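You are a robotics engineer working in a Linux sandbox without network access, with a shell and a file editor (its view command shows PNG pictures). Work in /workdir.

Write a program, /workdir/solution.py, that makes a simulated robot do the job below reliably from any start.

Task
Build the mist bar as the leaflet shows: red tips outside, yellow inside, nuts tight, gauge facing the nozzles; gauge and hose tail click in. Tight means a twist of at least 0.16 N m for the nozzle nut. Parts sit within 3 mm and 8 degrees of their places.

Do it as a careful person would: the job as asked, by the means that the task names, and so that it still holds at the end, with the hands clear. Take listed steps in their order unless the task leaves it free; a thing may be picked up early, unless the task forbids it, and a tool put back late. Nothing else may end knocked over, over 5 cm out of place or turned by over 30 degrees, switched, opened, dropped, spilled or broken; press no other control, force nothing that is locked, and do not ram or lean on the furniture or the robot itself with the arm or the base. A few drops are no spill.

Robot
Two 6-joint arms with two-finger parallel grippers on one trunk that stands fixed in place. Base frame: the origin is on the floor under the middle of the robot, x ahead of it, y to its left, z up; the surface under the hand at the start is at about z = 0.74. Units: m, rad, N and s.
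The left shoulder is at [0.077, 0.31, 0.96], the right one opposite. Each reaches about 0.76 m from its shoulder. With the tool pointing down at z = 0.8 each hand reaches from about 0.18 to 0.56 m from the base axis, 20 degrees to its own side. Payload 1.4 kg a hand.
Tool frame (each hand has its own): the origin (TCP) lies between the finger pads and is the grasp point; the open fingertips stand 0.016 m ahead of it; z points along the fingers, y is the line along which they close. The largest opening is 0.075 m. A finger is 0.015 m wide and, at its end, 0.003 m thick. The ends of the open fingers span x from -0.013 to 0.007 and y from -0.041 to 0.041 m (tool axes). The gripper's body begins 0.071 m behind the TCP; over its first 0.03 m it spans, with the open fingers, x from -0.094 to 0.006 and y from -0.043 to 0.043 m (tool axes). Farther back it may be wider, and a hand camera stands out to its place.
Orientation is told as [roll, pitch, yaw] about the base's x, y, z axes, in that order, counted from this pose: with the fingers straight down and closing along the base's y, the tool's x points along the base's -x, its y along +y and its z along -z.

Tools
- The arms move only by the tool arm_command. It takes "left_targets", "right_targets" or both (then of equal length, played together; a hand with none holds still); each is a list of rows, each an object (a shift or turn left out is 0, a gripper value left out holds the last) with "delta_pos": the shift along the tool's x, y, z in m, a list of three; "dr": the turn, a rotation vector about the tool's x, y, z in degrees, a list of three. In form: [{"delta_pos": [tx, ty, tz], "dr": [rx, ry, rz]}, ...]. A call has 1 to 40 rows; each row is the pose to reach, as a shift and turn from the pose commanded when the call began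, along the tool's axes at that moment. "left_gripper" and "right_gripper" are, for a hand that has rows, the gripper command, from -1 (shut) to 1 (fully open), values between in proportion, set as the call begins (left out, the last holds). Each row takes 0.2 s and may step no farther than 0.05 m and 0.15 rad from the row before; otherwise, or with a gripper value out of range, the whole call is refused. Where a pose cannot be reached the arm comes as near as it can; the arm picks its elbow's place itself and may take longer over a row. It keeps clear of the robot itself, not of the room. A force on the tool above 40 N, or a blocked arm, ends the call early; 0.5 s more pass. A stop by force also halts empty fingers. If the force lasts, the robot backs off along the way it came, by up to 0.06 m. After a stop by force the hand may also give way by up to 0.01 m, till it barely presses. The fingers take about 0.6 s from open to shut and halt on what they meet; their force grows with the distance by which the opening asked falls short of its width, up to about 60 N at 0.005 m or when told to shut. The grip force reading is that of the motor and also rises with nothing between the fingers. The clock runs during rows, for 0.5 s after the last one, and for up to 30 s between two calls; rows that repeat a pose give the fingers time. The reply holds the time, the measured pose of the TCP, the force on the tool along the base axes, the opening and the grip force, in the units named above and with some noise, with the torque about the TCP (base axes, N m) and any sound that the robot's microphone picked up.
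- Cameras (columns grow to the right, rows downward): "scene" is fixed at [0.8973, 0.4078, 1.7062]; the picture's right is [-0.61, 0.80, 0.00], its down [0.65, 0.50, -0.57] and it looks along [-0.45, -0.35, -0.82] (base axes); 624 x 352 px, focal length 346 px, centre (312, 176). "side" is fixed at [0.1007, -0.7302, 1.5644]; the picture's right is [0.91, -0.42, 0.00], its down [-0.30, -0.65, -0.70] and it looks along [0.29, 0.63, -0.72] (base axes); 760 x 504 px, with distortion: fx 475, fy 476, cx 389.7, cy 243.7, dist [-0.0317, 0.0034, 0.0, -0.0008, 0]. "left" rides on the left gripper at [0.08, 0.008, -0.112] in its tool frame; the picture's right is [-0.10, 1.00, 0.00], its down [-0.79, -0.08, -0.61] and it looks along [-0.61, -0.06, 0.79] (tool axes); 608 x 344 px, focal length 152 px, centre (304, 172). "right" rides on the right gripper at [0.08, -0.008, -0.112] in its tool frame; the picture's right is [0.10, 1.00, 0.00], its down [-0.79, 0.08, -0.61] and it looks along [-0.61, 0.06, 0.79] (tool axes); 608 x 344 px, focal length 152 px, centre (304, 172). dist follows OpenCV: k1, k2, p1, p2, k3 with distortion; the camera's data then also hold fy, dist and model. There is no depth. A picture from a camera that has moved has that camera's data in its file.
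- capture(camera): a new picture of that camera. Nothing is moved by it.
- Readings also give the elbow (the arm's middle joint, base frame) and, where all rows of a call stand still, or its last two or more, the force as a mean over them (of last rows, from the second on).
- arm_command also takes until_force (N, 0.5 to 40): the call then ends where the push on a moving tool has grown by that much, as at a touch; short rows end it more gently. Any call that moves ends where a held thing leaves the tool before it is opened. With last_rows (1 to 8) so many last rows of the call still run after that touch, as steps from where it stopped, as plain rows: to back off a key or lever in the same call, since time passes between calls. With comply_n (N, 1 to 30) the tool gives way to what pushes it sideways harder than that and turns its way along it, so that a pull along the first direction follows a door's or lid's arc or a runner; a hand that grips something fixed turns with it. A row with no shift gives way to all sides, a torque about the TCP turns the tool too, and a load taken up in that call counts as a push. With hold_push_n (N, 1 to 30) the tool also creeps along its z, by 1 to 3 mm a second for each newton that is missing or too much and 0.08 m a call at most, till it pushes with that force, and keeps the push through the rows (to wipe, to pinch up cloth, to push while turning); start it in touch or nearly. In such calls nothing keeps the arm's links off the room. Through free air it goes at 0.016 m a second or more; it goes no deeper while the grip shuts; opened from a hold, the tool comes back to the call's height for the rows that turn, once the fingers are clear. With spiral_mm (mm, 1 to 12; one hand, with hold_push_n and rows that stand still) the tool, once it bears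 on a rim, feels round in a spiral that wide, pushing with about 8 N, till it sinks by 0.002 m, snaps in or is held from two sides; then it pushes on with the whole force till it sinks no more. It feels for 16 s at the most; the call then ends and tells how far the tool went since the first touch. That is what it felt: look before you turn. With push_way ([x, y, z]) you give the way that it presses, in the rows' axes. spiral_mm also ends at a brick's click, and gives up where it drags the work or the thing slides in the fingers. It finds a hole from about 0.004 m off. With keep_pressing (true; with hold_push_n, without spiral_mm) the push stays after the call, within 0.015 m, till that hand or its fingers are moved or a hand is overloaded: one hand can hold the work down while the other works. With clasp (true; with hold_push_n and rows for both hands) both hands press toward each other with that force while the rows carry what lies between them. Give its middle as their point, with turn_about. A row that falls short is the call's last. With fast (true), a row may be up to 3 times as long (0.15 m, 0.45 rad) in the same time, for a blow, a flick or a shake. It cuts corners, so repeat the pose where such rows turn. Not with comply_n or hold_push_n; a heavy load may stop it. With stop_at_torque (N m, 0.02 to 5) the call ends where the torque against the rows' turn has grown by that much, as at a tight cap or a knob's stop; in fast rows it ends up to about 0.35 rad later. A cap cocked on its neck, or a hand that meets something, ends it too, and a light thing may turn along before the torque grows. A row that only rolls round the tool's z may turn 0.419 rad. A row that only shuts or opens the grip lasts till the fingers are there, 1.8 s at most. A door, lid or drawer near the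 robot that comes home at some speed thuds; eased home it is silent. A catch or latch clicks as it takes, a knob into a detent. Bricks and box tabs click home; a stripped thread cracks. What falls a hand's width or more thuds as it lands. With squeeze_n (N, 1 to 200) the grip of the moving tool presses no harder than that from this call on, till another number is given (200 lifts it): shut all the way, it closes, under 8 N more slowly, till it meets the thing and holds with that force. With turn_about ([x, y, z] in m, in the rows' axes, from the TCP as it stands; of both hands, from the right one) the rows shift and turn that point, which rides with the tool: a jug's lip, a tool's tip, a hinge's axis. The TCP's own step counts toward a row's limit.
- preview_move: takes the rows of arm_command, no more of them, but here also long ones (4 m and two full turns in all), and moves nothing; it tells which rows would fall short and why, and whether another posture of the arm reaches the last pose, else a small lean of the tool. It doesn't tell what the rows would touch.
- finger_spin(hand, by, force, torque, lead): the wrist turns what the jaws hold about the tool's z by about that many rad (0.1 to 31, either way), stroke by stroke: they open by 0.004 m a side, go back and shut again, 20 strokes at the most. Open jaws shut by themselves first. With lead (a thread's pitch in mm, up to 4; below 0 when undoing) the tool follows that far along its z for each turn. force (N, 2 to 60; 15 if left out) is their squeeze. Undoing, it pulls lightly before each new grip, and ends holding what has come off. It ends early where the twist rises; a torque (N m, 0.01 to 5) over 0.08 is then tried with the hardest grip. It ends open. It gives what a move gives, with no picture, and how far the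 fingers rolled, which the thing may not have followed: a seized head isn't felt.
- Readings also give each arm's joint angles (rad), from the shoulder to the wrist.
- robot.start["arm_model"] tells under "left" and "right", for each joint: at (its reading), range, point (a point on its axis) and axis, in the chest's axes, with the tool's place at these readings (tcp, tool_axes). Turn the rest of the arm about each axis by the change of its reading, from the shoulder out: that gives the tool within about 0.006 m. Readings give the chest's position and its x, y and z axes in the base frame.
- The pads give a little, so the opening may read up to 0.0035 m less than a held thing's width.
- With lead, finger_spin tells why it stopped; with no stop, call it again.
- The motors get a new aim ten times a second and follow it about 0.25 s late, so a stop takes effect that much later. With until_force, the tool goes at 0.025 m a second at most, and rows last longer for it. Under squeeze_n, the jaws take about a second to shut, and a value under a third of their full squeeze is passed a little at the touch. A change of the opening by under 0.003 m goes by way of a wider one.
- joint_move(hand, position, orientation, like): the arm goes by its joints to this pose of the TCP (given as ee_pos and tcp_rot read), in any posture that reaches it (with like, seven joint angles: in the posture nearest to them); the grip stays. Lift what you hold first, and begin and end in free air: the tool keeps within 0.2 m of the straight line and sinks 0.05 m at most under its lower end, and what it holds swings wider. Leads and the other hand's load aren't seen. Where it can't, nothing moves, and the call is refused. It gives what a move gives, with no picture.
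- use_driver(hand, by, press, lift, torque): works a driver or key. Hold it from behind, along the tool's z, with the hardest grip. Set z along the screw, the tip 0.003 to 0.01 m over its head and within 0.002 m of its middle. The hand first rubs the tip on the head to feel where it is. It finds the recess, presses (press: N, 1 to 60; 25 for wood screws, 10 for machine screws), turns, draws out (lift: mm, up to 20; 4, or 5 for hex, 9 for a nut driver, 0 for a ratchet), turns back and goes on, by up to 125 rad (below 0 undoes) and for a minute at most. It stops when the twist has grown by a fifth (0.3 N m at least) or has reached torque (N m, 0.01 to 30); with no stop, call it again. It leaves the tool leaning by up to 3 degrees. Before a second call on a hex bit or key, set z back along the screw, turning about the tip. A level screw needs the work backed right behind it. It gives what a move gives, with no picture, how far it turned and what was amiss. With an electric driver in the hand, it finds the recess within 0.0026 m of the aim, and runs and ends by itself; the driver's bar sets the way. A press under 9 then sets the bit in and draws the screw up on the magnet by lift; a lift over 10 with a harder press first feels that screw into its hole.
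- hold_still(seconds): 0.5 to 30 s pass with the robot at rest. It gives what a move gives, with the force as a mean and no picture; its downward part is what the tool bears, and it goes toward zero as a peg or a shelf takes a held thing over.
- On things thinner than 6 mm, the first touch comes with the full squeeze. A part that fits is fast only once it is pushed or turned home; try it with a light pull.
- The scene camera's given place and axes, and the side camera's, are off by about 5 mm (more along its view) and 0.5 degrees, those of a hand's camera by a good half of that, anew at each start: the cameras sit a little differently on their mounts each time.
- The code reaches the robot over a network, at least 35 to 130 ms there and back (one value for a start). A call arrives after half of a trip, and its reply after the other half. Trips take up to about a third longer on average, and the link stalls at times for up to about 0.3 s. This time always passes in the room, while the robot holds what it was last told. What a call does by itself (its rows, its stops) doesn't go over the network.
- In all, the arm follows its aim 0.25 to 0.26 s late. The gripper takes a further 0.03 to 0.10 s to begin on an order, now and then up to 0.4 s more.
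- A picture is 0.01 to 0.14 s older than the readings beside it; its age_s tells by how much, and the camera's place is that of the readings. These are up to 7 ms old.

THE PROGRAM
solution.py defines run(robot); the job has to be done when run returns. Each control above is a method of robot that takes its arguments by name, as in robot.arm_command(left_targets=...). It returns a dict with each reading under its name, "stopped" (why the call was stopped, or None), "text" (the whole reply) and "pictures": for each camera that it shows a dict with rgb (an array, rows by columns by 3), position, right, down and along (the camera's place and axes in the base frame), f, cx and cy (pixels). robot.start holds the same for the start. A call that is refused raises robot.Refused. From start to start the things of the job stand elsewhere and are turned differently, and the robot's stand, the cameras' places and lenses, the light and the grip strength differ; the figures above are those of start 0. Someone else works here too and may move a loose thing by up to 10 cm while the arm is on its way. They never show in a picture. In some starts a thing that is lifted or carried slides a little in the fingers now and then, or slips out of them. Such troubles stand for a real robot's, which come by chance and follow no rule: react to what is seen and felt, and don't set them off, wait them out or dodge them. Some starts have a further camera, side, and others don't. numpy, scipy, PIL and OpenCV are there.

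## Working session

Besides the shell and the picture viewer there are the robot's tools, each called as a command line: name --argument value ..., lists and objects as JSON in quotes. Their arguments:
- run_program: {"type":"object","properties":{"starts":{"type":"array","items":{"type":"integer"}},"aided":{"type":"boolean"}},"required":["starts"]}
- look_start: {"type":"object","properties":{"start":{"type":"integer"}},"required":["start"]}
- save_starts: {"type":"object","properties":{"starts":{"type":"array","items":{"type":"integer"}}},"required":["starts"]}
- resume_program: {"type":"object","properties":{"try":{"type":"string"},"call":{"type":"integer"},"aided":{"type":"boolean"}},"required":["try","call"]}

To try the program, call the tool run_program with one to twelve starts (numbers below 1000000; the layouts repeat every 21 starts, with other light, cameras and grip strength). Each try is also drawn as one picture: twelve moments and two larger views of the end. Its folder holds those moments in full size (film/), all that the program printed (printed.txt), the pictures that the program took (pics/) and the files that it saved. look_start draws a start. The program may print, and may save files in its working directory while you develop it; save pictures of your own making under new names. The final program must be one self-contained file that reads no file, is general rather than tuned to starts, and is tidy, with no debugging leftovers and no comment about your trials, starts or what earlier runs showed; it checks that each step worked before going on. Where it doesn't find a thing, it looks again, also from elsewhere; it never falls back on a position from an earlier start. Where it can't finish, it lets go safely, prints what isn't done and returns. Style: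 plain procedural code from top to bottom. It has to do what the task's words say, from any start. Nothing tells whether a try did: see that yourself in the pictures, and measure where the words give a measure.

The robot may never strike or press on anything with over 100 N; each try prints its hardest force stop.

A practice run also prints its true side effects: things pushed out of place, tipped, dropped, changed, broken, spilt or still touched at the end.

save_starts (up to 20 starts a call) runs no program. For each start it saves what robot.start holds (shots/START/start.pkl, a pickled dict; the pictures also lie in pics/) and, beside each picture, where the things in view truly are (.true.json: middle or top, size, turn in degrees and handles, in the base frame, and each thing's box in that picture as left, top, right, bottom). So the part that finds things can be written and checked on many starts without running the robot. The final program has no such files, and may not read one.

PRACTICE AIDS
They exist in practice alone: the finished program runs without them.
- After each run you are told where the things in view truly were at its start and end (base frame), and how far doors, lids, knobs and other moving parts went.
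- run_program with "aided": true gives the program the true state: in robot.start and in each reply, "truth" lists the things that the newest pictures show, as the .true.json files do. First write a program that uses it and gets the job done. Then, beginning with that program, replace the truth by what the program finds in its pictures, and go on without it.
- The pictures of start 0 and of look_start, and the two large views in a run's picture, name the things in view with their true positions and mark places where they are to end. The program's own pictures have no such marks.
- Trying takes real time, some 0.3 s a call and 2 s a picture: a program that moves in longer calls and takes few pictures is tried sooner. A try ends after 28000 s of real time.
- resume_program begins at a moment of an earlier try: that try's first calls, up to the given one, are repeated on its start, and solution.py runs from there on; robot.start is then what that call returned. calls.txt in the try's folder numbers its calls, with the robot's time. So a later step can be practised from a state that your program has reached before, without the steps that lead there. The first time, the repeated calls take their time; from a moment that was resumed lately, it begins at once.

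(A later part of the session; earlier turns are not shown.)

```bash
cd /workdir; cat src/d_calib.py src/e_move.py
```

```text
# ---------------------------------------------------------------- calibration
# One Kalman filter holds, for each arm, its joint offsets, base pose and camera mount;
# the mounts of the fixed cameras; and the manifold's place and turn on the table.

SLOT = {"left": slice(0, 18), "right": slice(18, 36), "scene": slice(36, 42),
        "side": slice(42, 48), "manifold": slice(48, 51)}
ARM_DOUBT = np.array([10, 25, 10, 55, 55, 55, 14, 10, 6, 6, 20, 1, 2, 2, 4, 5, 5, 5]) / 1e3
CAMERA_DOUBT = np.repeat([.008, .01], 3)
PLACE_DOUBT = np.array([.2, .2, 1])
SHAKE = np.repeat([.0007, .004], 3)                 # of a hand camera, from view to view
FINGERTIP = np.array([(5, 0, 16), (5, 1.8, 16), (-4, 0, 16), (7, 6.5, -4), (-19, 0, -4)]) / 1e3


def tool_pose(x, hand, q):
    error = x[..., SLOT[hand]]
    return about(BASE[hand], shift(error[..., 6:12])) @ forward(hand, q + error[..., :6])


def joints_for(w, hand, T):
    error = w.x[SLOT[hand]]
    return inverse(hand, about(BASE[hand], inv(shift(error[6:12]))) @ T) - error[:6]


def tool(w, hand):
    return tool_pose(w.x, hand, w.arm[hand].q)


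def camera_pose(x, view):
    T = tool_pose(x, view.camera, view.q) @ view.mount if view.camera in HANDS else view.told
    return T @ shift(x[..., SLOT[view.camera]][..., -6:])


def manifold_pose(x):
    place = x[..., SLOT["manifold"]]
    return frame(place * [1, 1, 0] + [0, 0, TABLE]) @ turn("z", place[..., 2])


def blobs(view, colour):
    mask = (np.minimum(view.maps[colour], view.free) > 32).astype(np.uint8)
    _, _, stats, middles = cv2.connectedComponentsWithStats(
        cv2.morphologyEx(mask, cv2.MORPH_CLOSE, np.ones((3, 3))))
    return middles[1:][stats[1:, cv2.CC_STAT_AREA] >= 4]


def on_level(view, uv, z):
    d = rays(view, uv)
    return view.pose[:3, 3] + d * (z - view.pose[2, 3]) / np.minimum(d[..., 2:], -1e-3)


def landmarks(w):
    """The places and colours of the six ports as they look now, in the manifold's frame."""
    capped = [round(seat[0, 3] * 1e3) for kind, seat in w.fitted.values() if kind == "nut"]
    places = [(x, -21, 75 if x in capped else 55) for x in NOZZLES] + [(-58, 47, 55), (58, 47, 60)]
    return np.array(places) / 1e3, ["black" if x in capped else "yellow" for x in NOZZLES] + ["yellow", "blue"]


def spot_manifold(view, places, colours):
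    """Rough poses of the manifold, from the pattern of its ports."""
    uv = [blobs(view, colour) for colour in colours]
    spots = [on_level(view, u, TABLE + z) @ [1, 1j, 0] for u, z in zip(uv, places[:, 2])]
    marks, guesses = places @ [1, 1j, 0], []
    if not all(map(len, spots)):
        return []
    for i, j in itertools.combinations(range(6), 2):
        gain = (spots[j] - spots[i][:, None]) / (marks[j] - marks[i])
        for a, b in np.argwhere(np.abs(np.abs(gain) - 1.05) < .35):
            misses = [np.abs(spots[k] - spots[i][a] - gain[a, b] * (marks[k] - marks[i]))
                      for k in range(6)]
            trust = np.exp(-(np.array([m.min() for m in misses]) / .01) ** 2)
            if trust.sum() > 3.6:
                guesses.append((trust, np.array([u[m.argmin()] for u, m in zip(uv, misses)]),
                                spots[i][a] - gain[a, b] * marks[i], np.angle(gain[a, b])))
    poses = []
    for trust, seen, middle, yaw in sorted(guesses, key=lambda g: -g[0].sum())[:20]:
        T, d = frame([middle.real, middle.imag, TABLE]) @ turn("z", yaw), np.zeros(6)
        prior = np.linalg.inv(spread(.1, .1, .02, .06, .06, .3))
        for _ in range(4):
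            near = inv(view.pose) @ T @ shift(d + 1e-6 * np.eye(7, 6))
            e = ((pixels(view, apply_all(near, places)) - seen) * trust[:, None]).reshape(7, -1)
            J = (e[:6] - e[6]).T * 1e6
            d -= np.linalg.solve(J.T @ J + prior, J.T @ e[6] + prior @ d)
        if all(np.abs(T @ shift(d) - other).max() > .1 for other in poses):
            poses.append(T @ shift(d))
    return poses[:3]


def true_colours(view, solids, others=()):
    """Along rays that meet coloured solids, how well the view shows the colour that is due."""
    points = np.vstack([(corners([s]) + s.T[:3, 3]) / 2 for s in solids if s.colour])
    points, eye = points[in_sight(view, points)], view.pose[:3, 3]
    first = entry([*solids, *others], eye, points - eye).argmin(0)
    due = np.array([s.colour or "" for s in solids] + [""] * len(others))[first]
    uv = pixels(view, apply(inv(view.pose), points))
    return np.concatenate([sample(shown, uv[due == colour]) for colour, shown in view.maps.items()])


def expectation(w, x, view):
    """The manifold's pose in a view, its Jacobian in the filter's state, and its covariance."""
    states = x + 1e-6 * np.eye(len(x) + 1, len(x))
    seen = inv(camera_pose(states, view)) @ manifold_pose(states)
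    H = unshift(inv(seen[-1]) @ seen[:-1]).T * 1e6
    shake = H[:, SLOT[view.camera]][:, -6:] * SHAKE
    return seen[-1], H, H @ w.P @ H.T + shake @ shake.T


def calibrate(w, view, search=False):
    """Measures the manifold in a view, if it can be made out there, and updates the filter."""
    view.pose, view.manifold, view.clarity, best = camera_pose(w.x, view), None, 0, Record(score=0)
    state, place, believed = w.x.copy(), SLOT["manifold"], manifold_pose(w.x)
    w.P[place, place] += spread(.0003, .0003, .001)
    doubt, (places, colours) = expectation(w, state, view)[2], landmarks(w)
    tries = [(believed, doubt, 3), (believed, doubt + spread(.005, .005, 0, 0, 0, .05), 5)]
    if search:
        tries += [(T, spread([.01] * 3, [.05] * 3), 3) for T in spot_manifold(view, places, colours)]
    for T, prior, width in tries:
        if in_sight(view, apply(T, places)).sum() < 3:
            continue
        found = fit([view], MANIFOLD, T, prior, (width, .6 * width, 1.2, .7), placed(T, fitted_solids(w)))
        shown = true_colours(view, placed(found.T, MANIFOLD + fitted_solids(w)))
        step = unshift(inv(believed) @ found.T)
        moved, impossible = (step @ np.linalg.solve(doubt + 3 * found.doubt + slack, step) > 60
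                             for slack in (0, spread(9, 9, .001, .002, .002, .15)))
        log("     try", "%.2f" % found.score, found.count, "%.2f" % (shown.sum() / (len(shown) + 20)), (step * 1e3).round(1), moved, impossible) if DBG.verbose else 0  #D
        if (found.score > max(.38 if moved else .3, best.score + .025) and not impossible
                and shown.sum() > .33 * (len(shown) + 20)):
            best, found.moved = found, moved
    if not best.score:
        log("   cal", view.camera, "none")  #D
        return
    step = unshift(inv(believed) @ best.T)  #D
    log("   cal", view.camera, "%.2f" % best.score, best.count, (step * 1e3).round(1), "MOVED" * int(best.moved), "chi %.0f" % (step @ np.linalg.solve(doubt, step)))  #D
    if best.moved:
        state[place] = *best.T[:2, 3], np.arctan2(best.T[1, 0], best.T[0, 0])
        w.P[place], w.P[:, place] = 0, 0
        w.P[place, place] = spread(PLACE_DOUBT)
    w.x, seen = state, inv(view.pose) @ best.T
    for _ in range(3):
        expected, H, doubt = expectation(w, w.x, view)
        gain = w.P @ H.T @ np.linalg.inv(doubt + 3 * best.doubt)
        w.x = state + gain @ (unshift(inv(expected) @ seen) + H @ (w.x - state))
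    w.P -= gain @ H @ w.P
    w.P = (w.P + w.P.T) / 2
    view.pose = camera_pose(w.x, view)
    view.manifold, view.on_manifold = view.pose @ seen, inv(seen)
    view.clarity = best.score * in_sight(view, apply(view.manifold, places)).mean()


def calibrate_fingers(w, views):
    """Tells the filter where a hand camera sees its own fingertips, in the mean of its views."""
    view, hand, steps = views[0], views[0].camera, np.arange(-200, 200) / 10
    states = w.x + 1e-6 * np.eye(len(w.x) + 1, len(w.x))
    from_tool = inv(view.mount @ shift(states[:, SLOT[hand]][:, -6:]))
    due = pixels(view, apply_all(from_tool, FINGERTIP[:1]))[:, 0]
    light = sample(np.mean([v.tones[..., 0] for v in views], 0, np.float32),
                   due[-1] + np.stack(np.meshgrid(steps, steps), -1), cv2.INTER_CUBIC)
    shape = np.ones_like(light)
    for side in (-1, 1):
        uv = pixels(view, apply(from_tool[-1], (FINGERTIP + [0, w.arm[hand].gap / 2, 0]) * [1, side, 1]))
        cv2.fillConvexPoly(shape, cv2.convexHull(np.round((uv - due[-1]) * 10 + 200).astype(np.int32)), 0)
    _, score, _, corner = cv2.minMaxLoc(cv2.matchTemplate(
        light, cv2.GaussianBlur(shape, (0, 0), 8)[160:270, 90:310], cv2.TM_CCOEFF_NORMED))
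    log("   fingers", hand, round(score, 2), np.array(corner) / 10 - [9, 16])  #D
    if score > .75:
        H = (due[:-1] - due[-1]).T * 1e6
        gain = w.P @ H.T @ np.linalg.inv(H @ w.P @ H.T + spread(.1, .1))
        w.x = w.x + gain @ (np.array(corner) / 10 - [9, 16])
        w.P -= gain @ H @ w.P


def fitted_solids(w):
    """The parts that are in their ports, in the manifold's frame."""
    return [s for kind, seat in w.fitted.values() for s in placed(seat, KINDS[kind].body)]


# ---------------------------------------------------------------- moving

TRUNK = [block(0, 0, 135, 420, 860, 905), rod(70, 0, 1500)] + [
    rod(50, 905, 1000, None, 60, y) for y in (-300, 300)]
RUN_UP = np.array([.012, 0, 0, 0, .015, .015])
SIDE = {"left": 1, "right": -1}


def hand_shape(w, hand, gap, load=True):
    """Spheres that outline a hand with its camera and its load: rows of x, y, z, radius."""
    spheres = []
    for side, s in itertools.product((-1, 1), (0, .07, .16, .28, .43, .6, .8, 1)):
        tip, root = finger(side, gap).reshape(2, 2, 2, 3)
        back, front = tip + s * (root - tip)
        spheres += [(*p, .004 * s) for p in np.linspace(back, front, int(3 + 4 * s)).reshape(-1, 3)]
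    spheres += [(x, y, -.085, .017) for x in (-.08, -.056, -.032, -.008) for y in (-.03, 0, .03)]
    spheres += [(-.044, 0, z, .038) for z in (-.11, -.14, -.17)]
    spheres += [(x, 0, -.112, .012) for x in (0, .02, .04, .06)]
    spheres += [(.088, .008 * SIDE[hand], -.122, .018)]
    part = w.arm[hand].part
    if load and part:
        spheres += [(*p, 0) for p in corners(placed(part.grasp, KINDS[part.kind].body))]
    return np.array(spheres)


def obstacles(w, without=None):
    solids = TRUNK + w.furniture + placed(manifold_pose(w.x), MANIFOLD + fitted_solids(w))
    return solids + [s for p in w.parts if p is not without for s in placed(p.T, KINDS[p.kind].body)]


def clearance(poses, shape, solids):
    """Free room, up to 3 cm, round a shape at each of the poses."""
    points = apply_all(poses, shape[:, :3]).reshape(-1, 3)
    order = np.argsort(points[:, 1])
    ys, room = points[order, 1], points[:, 2] - TABLE
    for solid in solids:
        middle, reach = solid.T[:3, 3], np.abs(solid.T[:3, :3]) @ solid.half + .06
        near = order[slice(*np.searchsorted(ys, [middle[1] - reach[1], middle[1] + reach[1]]))]
        near = near[(np.abs(points[near] - middle) < reach).all(1)]
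        if len(near):
            room[near] = np.minimum(room[near], distance(solid, points[near]))
    return np.minimum((room.reshape(*poses.shape[:-2], len(shape)) - shape[:, 3]).min(-1), .03)


def leeway(w, hand, poses):
    """How far the joints are from their limits, and the arm from swinging into the trunk."""
    q = joints_for(w, hand, poses)
    return np.minimum(np.minimum(q - LOW, HIGH - q).min(-1), 1.2 + SIDE[hand] * q[..., 0])


def explain(hand, told, q):
    """The joint angles near the coarse reading q that give the finer reading of the pose."""
    scale = np.repeat([1e4, 2.5e3], 3)
    J = jacobian(hand, q) * scale[:, None]
    error = unshift(inv(forward(hand, q)) @ told) * scale
    return q + np.linalg.solve(J.T @ J + np.eye(6) / .0015 ** 2, J.T @ error)


def read(w, reply):
    w.reply = reply
    w.heard += str(reply.get("heard") or "")
    for hand, arm in w.arm.items():
        q = np.array(reply[hand + "_joint angles"])[[0, 1, 3, 4, 5, 6]] - [0, 0, 0, 0, np.pi / 2, 0]
        q[[0, 4, 5]] *= -SIDE[hand]
        turned = Rotation.from_euler("xyz", reply[hand + "_tcp_rot"]).as_matrix()
        arm.told = frame(reply[hand + "_ee_pos"], turned) @ DOWN
        arm.q, arm.gap = explain(hand, arm.told, q), reply[hand + "_finger_gap"]


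def command(w, hand, aims, opening=None, **options):
    """Sends joint aims as rows; False if the arm was stopped or fell short."""
    arm, rows = w.arm[hand], []
    for a, b in zip([arm.aim] + list(aims), aims):
        for n in itertools.count(1):
            q = np.clip(np.linspace(a, b, n + 1), LOW + .002, HIGH - .002)
            T = forward(hand, q)
            steps = unshift(inv(T[:-1]) @ T[1:])
            if norm(steps[:, :3]).max() < .04 and norm(steps[:, 3:]).max() < .135:
                break
        rows += list(q[1:])
    if opening is not None:
        options[hand + "_gripper"] = opening / .0375 - 1
    for k in range(0, len(rows), 40):
        q = np.array(rows[k:k + 40])
        options[hand + "_targets"] = [
            {"delta_pos": d[:3].tolist(), "dr": np.degrees(d[3:]).tolist()}
            for d in unshift(inv(forward(hand, arm.aim)) @ forward(hand, q))]
        try:
            read(w, w.robot.arm_command(**options))
        except w.robot.Refused:
            log("   REFUSED", sys.exc_info()[1])  #D
            return False
        arm.aim = q[-1]
        note_call(w, hand, options)  #D
        if w.reply["stopped"] or any("out of reach" in key for key in w.reply):
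            arm.aim, arm.adrift, arm.load = arm.q, True, 0
            return False
    return True


def anchor(w, hand):
    """Makes the commanded pose known again, as it is not after a stop."""
    arm = w.arm[hand]
    for _ in range(3):
        aim = arm.q
        T = forward(hand, aim) @ DOWN
        try:
            read(w, w.robot.joint_move(
                hand=hand, position=T[:3, 3].tolist(), like=list(w.reply[hand + "_joint angles"]),
                orientation=Rotation.from_matrix(T[:3, :3]).as_euler("xyz").tolist()))
            arm.aim, arm.adrift = aim, bool(w.reply["stopped"])
            break
        except w.robot.Refused:
            log("   REFUSED", sys.exc_info()[1])  #D
            above = raised(w, hand, aim, .04)
            command(w, hand, [above, above * [.85, 1, 1, 1, 1, 1]])
    log("   anchor", hand, arm.adrift, ((arm.q - aim) * 1e3).round(1))  #D


def pressing(hand, q, point, force):
    """How far the soft joints must be aimed past q to press down with a point of the tool."""
    down = -force * forward(hand, q)[2, :3]
    return jacobian(hand, q).T @ np.r_[down, np.cross(point, down)] / STIFFNESS


def leads(w, hand, q):
    """How far each joint must be aimed past q to get there, going down and going up."""
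    arm = w.arm[hand]
    weight = KINDS[arm.part.kind].weight if arm.part else 0
    return arm.trail - pressing(hand, q, [0, 0, PINCH], weight)


def follow(w, hand, path, opening=None, exact=False, load=0):
    """Leads the joints along a path, each aimed ahead by as much as it is known to trail."""
    arm = w.arm[hand]
    lead, last, way, aims = arm.aim - arm.q - arm.load, arm.q, np.full(6, -1), [arm.aim]
    for q in path:
        moves = np.abs(q - last) > 7e-4
        way = np.where(moves, q > last, way)
        lead = np.where(moves, leads(w, hand, q)[way, range(6)], lead)
        last = np.where(moves, q, last)
        aims.append(q + lead + load)
    if exact:
        aims[-1:] = aims[-1] + np.outer([.55, .28, .1, 0], aims[-2] - aims[-1])
    arm.load = load
    arrived = command(w, hand, aims[1:], opening)
    note_follow(w, hand, path, lead, way, exact)  #D
    if arrived and exact and not np.any(load):
        j = np.flatnonzero(way >= 0)
        arm.trail[way[j], j] += .3 * np.clip(path[-1] - arm.q, -.008, .008)[j]
        arm.trail = np.clip(arm.trail, -.03, .03)
    return arrived


def inch(w, hand, step, extra=0):
    """Moves some joints by a small step, while the others rest in the middle of their friction."""
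    arm = w.arm[hand]
    low, high = leads(w, hand, arm.q)
    lead, arm.load = (low + high) / 2 + np.sign(step) * ((high - low) / 2 + extra), 0
    return command(w, hand, [arm.q + lead + share * step for share in (.6, 1)])


def nudge(w, hand, point, goal):
    """Brings a point of the tool to a goal close by, by three joints; returns the miss."""
    joints, step, extra = [1, 3, 4], np.zeros(6), np.full(6, -.002)
    for attempt in range(9):
        T, J = tool(w, hand), jacobian(hand, w.arm[hand].q)[:, joints]
        J, miss = T[:3, :3] @ (J[:3] + np.cross(J[3:].T, point).T), goal - apply(T, point)
        need = np.linalg.solve(J, miss)
        far = np.abs(need) * norm(J.T) > np.array([.0007, .0005, .0004]) * (1 + attempt / 8)
        if not far.any() or attempt == 8 or w.arm[hand].adrift:
            break
        extra[joints] += .5 * np.clip(need * np.sign(step[joints]), -.006, .003)
        step[joints] = far * need
        inch(w, hand, step, extra)
    log("     nudge", attempt, (miss * 1e3).round(1), (extra[joints] * 1e3).round(1))  #D
    return norm(miss)


def within_limits(w, hand, poses):
    return list(np.clip(joints_for(w, hand, poses), LOW, HIGH))


def vertical(w, hand, T, z0, z1, step):
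    """Joint path from z0 to z1 above the pose T."""
    heights = np.linspace(z0, z1, int(np.ceil(abs(z1 - z0) / step + 1e-6)) + 1)[1:]
    return within_limits(w, hand, up(heights) @ T)


def run_up(w, hand, T):
    """A short joint path into T that always takes up the joints' play from the same side."""
    shares = np.array([1, 1, .7, .4, 0])
    return list(within_limits(w, hand, up(.007 * shares) @ T) + np.outer(shares, RUN_UP))


def rise(w, hand, height, opening=None, step=.01):
    return follow(w, hand, vertical(w, hand, tool(w, hand), 0, height, step), opening)


def grip(w, hand, opening, rows=3, **options):
    """Eases the arm where it stands and works the fingers; returns their opening."""
    arm = w.arm[hand]
    arm.load = 0
    command(w, hand, [arm.q + arm.trail.mean(0)] * rows, opening, **options)
    return arm.gap


def raised(w, hand, q, height):
    """Joint angles that lift the tool from where q has it, drawn in if it must be."""
    T = tool_pose(w.x, hand, q)
    back = np.outer([0, .01, .03, .06, .1], [-np.cos(q[0]), -np.sin(q[0]), 0])
    options = joints_for(w, hand, frame(back) @ up(height) @ T)
    return np.clip(options[np.argmax(options[:, 2] >= min(q[2], LOW[2]) - 1e-6)], LOW, HIGH)


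def travel(w, hand, T, opening=None):
    """Takes a hand to the pose T along the lowest way that is clear."""
    arm = w.arm[hand]
    if w.busy not in (None, hand):
        park(w, w.busy)
    w.busy = hand
    if arm.adrift:
        anchor(w, hand)
    ending, solids = run_up(w, hand, T), obstacles(w)
    shape, ways = hand_shape(w, hand, max(arm.gap, opening or 0)), []
    ends = np.array([arm.q, ending[0]])
    poses = tool_pose(w.x, hand, ends)
    need = min(.016, clearance(poses, shape, solids).min() - .002)
    for level in poses[:, 2, 3].min() + np.array([0, .02, .04, .06, .08, .11, .15, .2]):
        a, b = (raised(w, hand, q, max(0, level - z)) for q, z in zip(ends, poses[:, 2, 3]))
        tucked = np.r_[(a[0] + b[0]) / 2, 0, 1.7, .9, 0, 0]
        for way in ([a, a, b], [a, a, tucked, b])[:1 + (len(ways) > 4)]:
            stops = [arm.q] + way + ending[:1]
            dense = np.vstack([np.linspace(p, q, int(np.abs(p - q).max() / .025) + 2)
                               for p, q in zip(stops, stops[1:])])
            ways.append((clearance(tool_pose(w.x, hand, dense), shape, solids).min(), way))
        room, way = max(ways, key=lambda entry: entry[0])
        if room >= need:
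            break
    if room < max(need, .002): log("   TIGHT way", hand, round(room, 4), round(need, 4))  #D
    return follow(w, hand, way[1:] + ending[1:] if np.allclose(way[-1], ending[0], atol=1e-3)
                  else way + ending, opening, exact=True)


def watch_pose(hand, swing, radius, height, tilt):
    swing *= SIDE[hand]
    return pinch([*BASE[hand][:2] + radius * np.array([np.cos(swing), np.sin(swing)]),
                  TABLE + height], swing, tilt)


def park(w, hand):
    travel(w, hand, watch_pose(hand, .7, .26, .21, .1))
    w.busy = None


def capture(w, camera):
    """Takes a picture once the arm is at rest, and masks the hand and its load in it."""
    for _ in range(5):
        reply = w.robot.capture(camera=camera)
        w.heard += str(reply.get("heard") or "")
        view = develop(camera, reply["pictures"][camera])
        view.bare = view.free
        if camera not in HANDS:
            note_view(w, view)  #D
            return view
        arm = w.arm[camera]
        view.mount, view.q = arm.mount, explain(camera, view.told @ inv(arm.mount), arm.q)
        if norm((forward(camera, view.q) - arm.told)[:3, 3]) < .003:
            break
        log("   MOVING", ((view.q - arm.q) * 1e3).round(1))  #D
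        read(w, w.robot.hold_still(seconds=.5))
    arm.q = view.q
    from_tool = inv(camera_pose(w.x, view)) @ tool(w, camera)
    palm = corners([block(-44, 0, 52, 55, -100, -69), rod(33, -140, -100, None, -44)])
    for points in (finger(-1, arm.gap), finger(1, arm.gap), palm):
        blot(view, view.bare, apply(from_tool, points))
    view.free = cv2.erode(view.bare, np.ones((7, 7)))
    for solid in placed(arm.part.grasp, KINDS[arm.part.kind].body) if arm.part else []:
        blot(view, view.free, apply(from_tool, corners([solid])))
    note_view(w, view)  #D
    return view


def look(w, camera, search=False):
    """Takes a picture, and refines the calibration if the manifold shows in it."""
    view = capture(w, camera)
    calibrate(w, view, search)
    return view
```

```bash
cd /workdir; cat src/f_survey.py src/g_plan.py
```

```text
# ---------------------------------------------------------------- finding things

CELL = .004
GRID = np.stack(np.meshgrid(np.arange(.1, 1, CELL), np.arange(-.85, .85, CELL), [TABLE]), -1)[:, :, 0]
ON_TABLE = spread(.008, .008, .001, .003, .003, .04)


def from_above(views, colours, height):
    """For each colour, the share of the views that show it at a height over each cell."""
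    points, total, votes = GRID + [0, 0, height], 200., dict.fromkeys(colours, 0.)
    for view in views:
        seen = apply(inv(view.pose), points)
        uv, weight = pixels(view, seen), in_sight(view, points) * view.K[0, 0] / norm(seen)
        total = total + weight
        for colour in colours:
            votes[colour] = votes[colour] + weight * sample(view.maps[colour], uv)
    return {colour: (vote / total).astype(np.float32) for colour, vote in votes.items()}


def peaks(score, apart, least, most):
    """Cells of a map that are the best within a distance, the best first."""
    score, found = score.copy(), []
    while score.max() > least and len(found) < most:
        found.append(np.unravel_index(score.argmax(), score.shape))
        score[norm(GRID - GRID[found[-1]]) < apart] = -np.inf
    return found


def footprints(wood, patches, yaws, least):
    """Poses at which patches (weight, x0, x1, y0, y1) of bare and covered table fit best."""
    span = np.arange(-70, 71) * CELL
    across, along = np.meshgrid(span, span)
    scores = []
    for yaw in yaws:
        x, y = across * np.cos(yaw) + along * np.sin(yaw), along * np.cos(yaw) - across * np.sin(yaw)
        masks = [(x > x0) & (x < x1) & (y > y0) & (y < y1) for _, x0, x1, y0, y1 in patches]
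        kernel = sum(patch[0] * mask / mask.sum() for patch, mask in zip(patches, masks))
        scores.append(cv2.filter2D(wood, -1, kernel, borderType=cv2.BORDER_CONSTANT))
    best = np.argmax(scores, 0)
    return [frame(GRID[cell]) @ turn("z", yaws[best[cell]])
            for cell in peaks(np.max(scores, 0), .08, least, 6)]


def find_furniture(w, views):
    """Finds the table's outline, the leaflet, and the two boards with their holders."""
    wood = from_above(views, ["wood"], .004)["wood"]
    _, labels, stats, _ = cv2.connectedComponentsWithStats((wood > .6).astype(np.uint8))
    bare = labels == 1 + stats[1:, cv2.CC_STAT_AREA].argmax()
    hull = cv2.convexHull(cv2.findNonZero(bare.astype(np.uint8)))
    top = cv2.fillConvexPoly(np.zeros(bare.shape, np.uint8), hull, 1)
    w.table = cv2.distanceTransform(top, cv2.DIST_L2, 5) * CELL     # distance from its edge

    patches = [(1, -.21, .21, -.02, 0), (-1.6, -.21, .21, 0, .03),
               (.3, -.23, -.21, 0, .02), (.3, .21, .23, 0, .02)]
    leaflets = [fit(views, LEAFLET, T, 2 * ON_TABLE, (5, 3, 2, 1.2))
                for T in footprints(wood, patches, np.radians(np.arange(-160, -20, 2.5)), .4)]
    w.leaflet = placed(max(leaflets, key=lambda f: f.score).T, LEAFLET) if leaflets else []

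    w.furniture, w.boards = list(w.leaflet), []
    patches = [(-1, -.13, .13, -.13, .13)]
    for a, b in ((.13, .15), (-.15, -.13)):
        patches += [(.25, a, b, -.13, .13), (.25, -.13, .13, a, b)]
    boards = [fit(views, BOARD, T, ON_TABLE, (3, 2, 1.2))
              for T in footprints(wood, patches, np.radians(np.arange(0, 90, 3)), .3)]
    for board in sorted(boards, key=lambda b: -b.score):
        middle = board.T[:3, 3]
        if (board.score > .35 and all(distance(s, middle) > .09 for s in w.boards)
                and all(distance(s, middle + [0, 0, .17]) > .1 for s in w.leaflet)):
            options = [(fit(views, BOARD + rings, T, ON_TABLE / 9, (1,)), rings)
                       for T in board.T @ turn("z", np.arange(4) * np.pi / 2) for rings in HOLDERS]
            board, rings = max(options, key=lambda o: (o[0].score - .2) * o[0].count)
            w.boards += placed(board.T, BOARD)
            w.furniture += placed(board.T, BOARD + rings)
    log("furniture", len(w.leaflet), len(w.boards), len(w.furniture))  #D


def surface(w, point):
    on_board = any(distance(s, np.array([*point[:2], TABLE + .004])) < 0 for s in w.boards)
    return TABLE + .008 * on_board


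def underside(kind, T):
    return min(T[2, 3], corners(placed(T, KINDS[kind].body))[:, 2].min())


def resting(w, kind, point, yaw, tipped=0):
    """Pose of a part, tipped by so many degrees, that rests with its mark over a point."""
    T = turn("z", yaw) @ turn("x", np.radians(tipped)) @ up(-KINDS[kind].mark)
    return frame([*point[:2], surface(w, point) - underside(kind, T)]) @ T


def mark(part):
    return apply(part.T, [0, 0, KINDS[part.kind].mark])


def window(view, point, radius):
    """Pixels of a round patch about a point, and their distance from it in radii."""
    seen = apply(inv(view.pose), point)
    u = np.cross(seen, [0, 1, 0])
    axes = np.array([u, np.cross(seen, u)])
    steps = np.stack(np.meshgrid(*[np.linspace(-1, 1, 41)] * 2), -1).reshape(-1, 2)
    steps = steps[norm(steps) <= 1]
    patch = seen + radius * steps @ (axes / norm(axes)[:, None])
    usable = in_sight(view, apply(view.pose, patch))
    return pixels(view, patch)[usable], norm(steps)[usable]


def colour_middle(views, colour, point):
    """Triangulates the middle of the patch of a colour that lies near a point."""
    for radius in (.026, .02, .02):
        A, b = np.eye(3) * .02, point * .02
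        for view in views:
            uv, off = window(view, point, radius)
            weight = sample(view.maps[colour], uv) * (1 - off ** 4)
            if weight.sum() > 20:
                d = rays(view, weight @ uv / weight.sum())
                across = np.eye(3) - np.outer(d, d) / (d @ d)
                A, b = A + across, b + across @ view.pose[:3, 3]
        point = np.linalg.solve(A, b)
    return point


def overlap(views, kind, T, others):
    """How well the colour that a part would show at T matches the views, from 0 to 1."""
    spec, shares = KINDS[kind], []
    solids = placed(T, spec.body)
    for view in views:
        uv, _ = window(view, apply(T, [0, 0, spec.mark]), .024 if kind == "nut" else .02)
        if len(uv):
            depth = entry(solids + others, view.pose[:3, 3], rays(view, uv))
            first = np.where(np.isfinite(depth.min(0)), depth.argmin(0), -1)
            due = np.isin(first, [i for i, s in enumerate(solids) if s.colour == spec.colour])
            shown = sample(view.maps[spec.colour], uv)
            shares.append((2 * shown[due].sum(), due.sum() + shown[due | (first < 0)].sum()))
    both, either = np.sum(shares + [(0, 30)], 0)
    return both / either


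def screens(w, views, point, without=None):
    """The solids that may hide something at a point from the views."""
    sight = np.vstack([np.linspace(point, view.pose[:3, 3], 30) for view in views])
    return [s for s in obstacles(w, without) if distance(s, sight).min() < .025]


def locate(w, kind, views, point, without=None):
    """Finds how a part near a point stands, leans or lies."""
    spec, others = KINDS[kind], screens(w, views, point, without)
    point, yaws = colour_middle(views, spec.colour, point), np.arange(12) * np.pi / 6
    perched = min(distance(s, point) for s in placed(manifold_pose(w.x), MANIFOLD)) < .03
    ways = [(yaw, 0, .02, 0) for yaw in yaws[:6 if kind == "gauge" else 1]]
    ways += [(yaw, spec.lying, .06, .04) for yaw in yaws]
    if kind != "gauge":
        ways += [(0, 180, .02, .06)] + [(yaw, 40, .3, .07) for yaw in yaws[::2]]
    results = []
    for yaw, tipped, wobble, unlikely in ways:
        T = resting(w, kind, point, yaw, tipped)
        start = up(point[2] - apply(T, [0, 0, spec.mark])[2]) @ T
        doubt = doubt_at(inv(start) @ frame(point), .005, .005, .005, wobble, wobble, .25)
        found = fit(views, spec.body, start if perched else T, doubt, (3, 1.8, 1), others, start)
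        found.kind, found.overlap = kind, overlap(views, kind, found.T, others)
        afloat = underside(kind, found.T) - surface(w, point)
        afloat = min(afloat, 0) if perched else afloat
        found.merit = found.score + found.overlap - unlikely - min(.2, 1500 * afloat ** 2)
        found.upright, found.troubles = tipped == 0 and not perched, []
        results.append(found)
    return max(results, key=lambda found: found.merit)


def find_parts(w, views, wanted):
    """Finds the loose parts; wanted lists the kind of each."""
    manifold, masked = placed(manifold_pose(w.x), MANIFOLD + fitted_solids(w)), []
    for view in views:
        free = np.ones_like(view.free)
        for solid in w.leaflet + [s for s in manifold if s.round or s.colour]:
            blot(view, free, apply(inv(view.pose), corners([solid])))
        masked.append(within(view, view.free * cv2.erode(free, np.ones((3, 3)))))
    colours, heights = sorted({KINDS[kind].colour for kind in wanted}), np.arange(.008, .06, .009)
    layers, found, w.parts = [from_above(masked, colours, h) for h in heights], [], []
    for colour in colours:
        blur, tried = 2 if colour == "black" else 1, []
        votes = np.array([cv2.GaussianBlur(layer[colour], (0, 0), blur) for layer in layers])
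        for cell in peaks(votes.max(0) * (w.table > 0), .02, .08, 50):
            point = GRID[cell] + [0, 0, heights[votes.argmax(0)[cell]]]
            seen = [(view, apply(inv(view.pose), [point])) for view in masked if in_sight(view, [point])]
            seen.sort(key=lambda s: -s[0].K[0, 0] / norm(s[1][0])
                      * (.2 + sample(s[0].maps[colour], pixels(*s))[0]))
            best = [view for view, _ in seen[:4]]
            point = colour_middle(best, colour, point)
            if len(best) > 1 and len(tried) < 14 and all(norm(point - p) > .012 for p in tried):
                tried.append(point)
                found += [locate(w, kind, best, point) for kind in sorted(set(wanted))
                          if KINDS[kind].colour == colour]
    DBG.found = found  #D
    for part in sorted(found, key=lambda p: -p.merit - (p.kind == "hose tail")):
        taken = manifold + [s for p in w.parts for s in placed(p.T, KINDS[p.kind].body)]
        if (part.merit > .7 and sum(p.kind == part.kind for p in w.parts) < wanted.count(part.kind)
                and min(distance(s, mark(part)) for s in taken) > .003
                and all(kind != part.kind or norm(mark(part) - p) > .012 for kind, p in w.mirages)):
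            w.parts.append(part)


# ---------------------------------------------------------------- looking closely

WATCH = ([(swing, .27, .22, .08) for swing in (.7, .25, -.25, -.75)]
         + [(swing, .45, .19, .38) for swing in (-.7, -.3, .1, .55)])


def viewpoints(w, hand, target, heights, backs):
    """Reachable tool poses that show a point clear of the fingers, and the camera's places."""
    turned, tilt, height, back, aside = (axis.ravel() for axis in np.meshgrid(
        np.arange(-1.25, 1.3, .25), np.arange(.05, 1.1, .2), heights, backs, (-.07, 0, .07)))
    heading = bearing(hand, target) + turned
    poses = (frame(target) @ turn("z", heading) @ pinch(np.c_[-back, aside, height], 0, tilt))
    cameras = poses @ w.arm[hand].mount
    x, y, z = apply_all(inv(cameras), target[None])[:, 0].T
    good = ((leeway(w, hand, poses) > .11) & (np.abs(x) < 1.1 * z)
            & (y > -.85 * z) & (y < -.25 * z))
    return poses[good], cameras[good, :3, 3]


def look_from_best(w, hand, poses, worth, search=False):
    """Takes a picture from the worthiest of the poses that has room."""
    solids, shape = obstacles(w), hand_shape(w, hand, w.arm[hand].gap)
    for some in np.array_split(poses[np.argsort(-worth)], len(poses) // 40 + 1):
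        roomy = some[clearance(some, shape, solids) > .02]
        if len(roomy):
            travel(w, hand, roomy[0])
            break
    return look(w, hand, search)


def study_manifold(w, hand, count):
    """Calibrates an arm by looking at the manifold in postures that differ widely."""
    views = []
    for _ in range(count):
        target = apply(manifold_pose(w.x), [0, 0, .05])
        poses, eyes = viewpoints(w, hand, target, (.08, .13), (0, .05, .1))
        q = joints_for(w, hand, poses) * [2, 1, 1, 1, 1, .5]
        novelty = np.min([norm(q - v.q * [2, 1, 1, 1, 1, .5]) for v in views or [w.arm[hand]]], 0)
        views.append(look_from_best(w, hand, poses, novelty - 8 * norm(eyes - target), True))
    return views


def survey(w):
    """Looks over the whole table with all cameras and finds what is on it."""
    views = []
    for hand in HANDS:
        for swing, *posture in WATCH:
            travel(w, hand, watch_pose(hand, swing + .2 * np.sin(2 * w.surveys), *posture), .01)
            views.append(capture(w, hand))
        calibrate_fingers(w, views[-len(WATCH):])
        park(w, hand)
    views += [capture(w, camera) for camera in w.fixed]
    w.surveys += 1
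    for view in views:
        calibrate(Record(x=w.x, P=w.P.copy(), fitted=w.fitted), view, True)
    for view in sorted(views, key=lambda view: -view.clarity):
        calibrate(w, view, True)
    if all(view.manifold is None for view in views):
        return
    wanted = [kind for step, (kind, _) in enumerate(STEPS) if step not in w.fitted]
    for closer in (True, False):
        for view in views:
            view.pose = camera_pose(w.x, view)
        find_furniture(w, views)
        find_parts(w, views, wanted)
        note_parts(w)  #D
        if not closer or w.calibrated and len(w.parts) == len(wanted):
            break
        for hand in HANDS[::-1]:
            views += study_manifold(w, hand, 3 if w.calibrated else 7)
        w.calibrated = True


def dial_side(views, T):
    """Positive if the gauge at T shows its dial toward its -y, negative if toward its +y."""
    steps = np.stack(np.meshgrid(*[np.linspace(-.019, .019, 39)] * 2), -1)
    evidence = 0
    for view in views:
        eye = apply(inv(T), view.pose[:3, 3]) - [0, 0, .054]
        facing = -eye[1] / norm(eye)
        face = apply(T, steps @ [[1, 0, 0], [0, 0, 1]] + [0, -.011 * np.sign(facing), .054])
        usable = in_sight(view, face) & (norm(steps) < .017)
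        if abs(facing) > .35 and usable.sum() > 500:
            light = np.log(sample(view.tones, pixels(view, apply(inv(view.pose), face)))[..., 0] + 8)
            ink = (cv2.morphologyEx(light, cv2.MORPH_BLACKHAT, np.ones((9, 9))))[usable]
            log("   dial", view.index, round(facing, 2), np.percentile(ink, [50, 90, 98]).round(3))  #D
            evidence += facing * np.clip(np.percentile(ink, 98) / .15 - 1, -1, 1)
    return evidence


def refine(w, part, views, sigma, widths):
    """Fits a part afresh near where it is believed to be; False if it is seen to be gone."""
    for view in views:
        view.pose = camera_pose(w.x, view)
    spec, others = KINDS[part.kind], screens(w, views, mark(part), part)
    wobble = .001 if part.upright else 25 * sigma
    if part.upright:
        yaw = np.arctan2(part.T[1, 0], part.T[0, 0])
        part.T = frame(mark(part)) @ turn("z", yaw) @ up(-spec.mark)
    doubt = doubt_at(inv(part.T) @ frame(mark(part)), [sigma] * 3, wobble, wobble, 25 * sigma)
    found = fit(views, spec.body, part.T, doubt, widths, others)
    share = overlap(views[-1:], part.kind, found.T, others)
    log("   refine", part.kind, "%.2f %.2f" % (found.score, share), ((found.T - part.T)[:3, 3] * 1e3).round(1))  #D
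    there = share + found.score > .5
    if there:
        part.T = found.T
    return there or hidden(w, part, views[-1].pose[:3, 3])


def hidden(w, part, eyes):
    """From which of the places something else hides a part."""
    sights = (eyes - mark(part)).reshape(-1, 3)
    return (entry(obstacles(w, part), mark(part), sights) < 1).any(0).reshape(eyes.shape[:-1])


def look_at(w, hand, part, views):
    """Adds a close view of a part, from a side that the views so far lack."""
    gauge = part.kind == "gauge"
    target = apply(part.T, [0, 0, .04]) if gauge else mark(part)
    poses, eyes = viewpoints(w, hand, target, (.045, .07, .1), (-.02, .02, .06, .11, .16))
    reach = norm(eyes - target)
    way = (eyes - target) / reach[:, None]
    worth = -6 * np.maximum(reach, .13) + .6 * np.minimum(way[:, 2], .65) - hidden(w, part, eyes)
    worth -= .1 * norm(joints_for(w, hand, poses) - w.arm[hand].q)
    before = np.array([view.pose[:3, 3] for view in views] or [BASE[hand] + [0, 0, .2]]) - target
    worth += np.minimum(norm(way[:, None] - before / norm(before)[:, None]).min(1), .8 if views else .4)
    worth += gauge * np.minimum(np.abs(way @ part.T[:3, 1]), .65) * 2
    views.append(look_from_best(w, hand, poses, worth))
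    for view in views:
        view.pose = camera_pose(w.x, view)


def inspect(w, hand, part):
    """Measures a part from close by, from two or more sides; False if it is not there."""
    views = []
    look_at(w, hand, part, views)
    while len(views) < 5:
        look_at(w, hand, part, views)
        found = locate(w, part.kind, views, mark(part), part)
        log("   locate", part.kind, "%.2f %.2f %.2f" % (found.merit, found.score, found.overlap), round(np.degrees(lean(found.T))), versus(w, found))  #D
        if found.overlap > .35:
            part.T, part.upright, part.views = found.T, found.upright, views
            side = dial_side(views, part.T) if part.kind == "gauge" else 1
            part.T = part.T @ turn("z", np.pi * (side < 0))
            if found.merit > 1.3 - .1 * len(views) and (abs(side) > .2 or len(views) == 5):
                return True
        elif len(views) > 2:
            break
    return False


# ---------------------------------------------------------------- planning grasps

TILTS = np.radians(np.r_[-65:40:5, 40:76:2, 80:101:5])
AWKWARD = (np.maximum(TILTS - .35, 0) / .55) ** 2 + (np.minimum(TILTS - .2, 0) / .7) ** 2


def grasps(kind, slant=0):
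    """Tool poses in a part's frame, by side and tilt.

    Slanted grasps hold less well, but lift the camera off the table and so reach farther."""
    count, axis, short = (4, "x", .013) if kind == "gauge" else (36, "z", .002)
    sides = np.linspace(0, 2 * np.pi, count, endpoint=False)
    return (pinch([0, 0, KINDS[kind].hold], sides[:, None], TILTS) @ up(-short * bool(slant))
            @ about([.0055, 0, PINCH], turn(axis, slant)))


def width_of(kind, grasp):
    """How wide a part is between the fingers of the tool at the pose grasp in its frame."""
    return KINDS[kind].widths[-1 if abs(grasp[0, 1]) > .8 else 0]


def opening_for(kind, width):
    return min(width + (.028 if kind == "gauge" else .016), .075)


def off_surface(poses, level, gap):
    """The poses, raised as far as keeps the open fingertips above a level."""
    lowest = apply_all(poses, np.vstack([finger(side, gap)[:4] for side in (-1, 1)]))[..., 2].min(-1)
    return up(np.maximum(level + .0005 - lowest, 0)) @ poses


def level_under(w, kind, T):
    """The height of the surface under a part, corrected by where the part is seen to rest."""
    level = surface(w, apply(T, [0, 0, KINDS[kind].hold]))
    return level + np.clip(underside(kind, T) - level, -.002, .002)


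def effort(w, hand, poses, gap, solids):
    """A cost for each tool pose: low with room and reach to spare, inf without."""
    q, above = joints_for(w, hand, poses), up(.035) @ poses
    slack = np.minimum(leeway(w, hand, poses), leeway(w, hand, above))
    shape, cost = hand_shape(w, hand, gap, load=False), np.full(slack.shape, np.inf)
    ok = (slack > .015) & (apply_all(poses, shape[-1:, :3])[..., 0, 2] > TABLE)
    tips, body = shape[shape[:, 2] > -.01], shape[shape[:, 2] <= -.01]
    near = clearance(poses[ok], tips, solids)
    room = clearance(np.stack([poses[ok], above[ok]]), body, solids).min(0)
    cost[ok] = np.where((room > 0) & (near > -.003), 3 * np.exp(-near / .002) + 3 * np.exp(-room / .005)
                        + 2 * np.exp(-slack[ok] / .15) + .2 * (q[ok][:, 4:] ** 2).sum(1), np.inf)
    return cost


def efforts(w, part, T, slant=0):
    """The cost of each grasp of a part at the pose T, by hand, side and tilt."""
    widths, solids, poses = KINDS[part.kind].widths, obstacles(w, part), T @ grasps(part.kind, slant)
    cost, askew = np.full((2,) + poses.shape[:2], np.inf), poses[..., 2, 1] ** 2
    for (i, hand), (k, width) in itertools.product(enumerate(HANDS), enumerate(widths[:1 if slant else 2])):
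        gap = opening_for(part.kind, width)
        lifted = off_surface(poses, level_under(w, part.kind, T), gap)
        lift = (lifted - poses)[..., 2, 3]
        some = ((lift < .008) & (askew < .25 + .4 * abs(slant))
                & (np.arange(len(poses)) % len(widths) == k)[:, None])
        cost[i, some] = (400 * lift + 20 * askew)[some] + effort(w, hand, lifted[some], gap, solids)
    return cost


def first_efforts(w, part):
    """The cost of each grasp of a part where it is, and the slant that goes with it."""
    slants, tables = np.array([0, -.2, .2, -.35, .35, -.5, .5, -.65, .65, -.8, .8, -.9, .9]), []
    for slant in slants:
        poses, cost = part.T @ grasps(part.kind, slant), efforts(w, part, part.T, slant)
        for i, hand in enumerate(HANDS):
            cost[i] += 2 * hidden(w, part, (poses @ w.arm[hand].mount)[..., :3, 3]) + .7 * (hand != w.busy)
        for hand, T in part.troubles:
            unlike = norm(norm(poses[..., :3, :3] - T[:3, :3]))
            cost[HANDS.index(hand)] += 1.5 * np.exp(-(unlike / .5) ** 2)
        tables.append(cost + 2 * bool(slant) + 6 * abs(slant))
        if tables[0].min() < 4:
            break
    return np.min(tables, 0), slants[np.argmin(tables, 0)]


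def free_spots(w, part, near=None):
    """Open places on the table or a board: handy for one arm or for both, or else near a point."""
    room, points = w.table, GRID + [0, 0, .012]
    for solid in obstacles(w, part):
        if any(np.allclose(solid.T, board.T) for board in w.boards):
            edge = (np.abs(apply(inv(solid.T), points)) - solid.half)[..., :2].max(-1)
            room = np.minimum(room, 2 * np.abs(edge))
        else:
            low = solid.T[2, 3] < TABLE + .015 and not solid.colour
            room = np.minimum(room, distance(solid, points) * (1.6 if low else 1))
    room = np.where(room > .045, np.minimum(room, .08), -np.inf)
    left, right = (norm((GRID - BASE[hand])[..., :2]) for hand in HANDS)
    if near is not None:
        worth = room - .3 * norm(GRID - near) - 2 * np.maximum(np.minimum(left, right) - .64, 0)
        return [GRID[cell] for cell in peaks(worth, .04, -1, 6)]
    return [GRID[cell] for reach, count in ((left, 2), (right, 2), (np.maximum(left, right), 4))
            for cell in peaks(room - .3 * np.abs(reach - .4) - .03 * norm(GRID - mark(part)), .07, -1, count)]


def route(w, part, seat):
    """The first leg of the easiest way to a seat: a hand, its grasp, and a stopover if any."""
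    first, slants = first_efforts(w, part)
    if not np.isfinite(first).any():
        return None
    stops, tables = [part.T, None], [first, efforts(w, part, manifold_pose(w.x) @ seat) + AWKWARD]
    gauge, yaws = part.kind == "gauge", np.arange(12) * np.pi / 6
    standing = [(yaw, 0) for yaw in (yaws if gauge else [0])]
    toll = 7 if gauge else 4
    for ways, enough in (([], toll + 2), (standing, 2 * toll + 7),
                         ([(yaw, KINDS[part.kind].lying) for yaw in yaws], np.inf)):
        for spot, way in itertools.product(free_spots(w, part) if ways else [], ways):
            stops.append(resting(w, part.kind, spot, *way))
            tables.append(efforts(w, part, stops[-1]) + toll / 2)
        costs = np.array([t if gauge else t.min(1, keepdims=True) for t in tables])
        legs = np.array([(c + costs).min((1, 2, 3)) for c in costs])
        rest = np.where(np.arange(len(stops)) == 1, 0, np.inf)
        for _ in range(3):
            rest[2:] = (legs + rest).min(1)[2:]
        if (legs[0] + rest).min() < first.min() + enough:
            stop = np.argmin(legs[0] + rest)
            best = np.unravel_index(np.argmin(first + costs[stop]), first.shape)
            log("   route", part.kind, HANDS[best[0]], "tilt", round(np.degrees(TILTS[best[2]])), "cost %.1f %.1f" % (first[best], (legs[0] + rest).min()), "slant", slants[best], "" if stop == 1 else "VIA %s %d" % (stops[stop][:3, 3].round(3), np.degrees(lean(stops[stop]))))  #D
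            return Record(hand=HANDS[best[0]], grasp=grasps(part.kind, slants[best])[best[1:]],
                          stop=stops[stop], shaky=abs(slants[best]) > .25 and not gauge)
    return None


def in_the_way(w, part, seat):
    """A loose part that had better be moved before this one is taken to its seat, or None."""
    others = [p for p in w.parts if p is not part and len(p.troubles) < 2]
    for other in others:
        if norm(mark(other) - (manifold_pose(w.x) @ seat)[:3, 3]) < .035:
            return other
    least, blocker = first_efforts(w, part)[0].min() - 3, None
    for other in others if least > 3 else []:
        if norm(mark(other) - mark(part)) < .22:
            rest = Record(**{**vars(w), "parts": [p for p in w.parts if p is not other]})
            cost = first_efforts(rest, part)[0].min()
            if cost < least:
                least, blocker = cost, other
    if blocker: log("   BLOCKER", blocker.kind, mark(blocker), least)  #D
    return blocker
```

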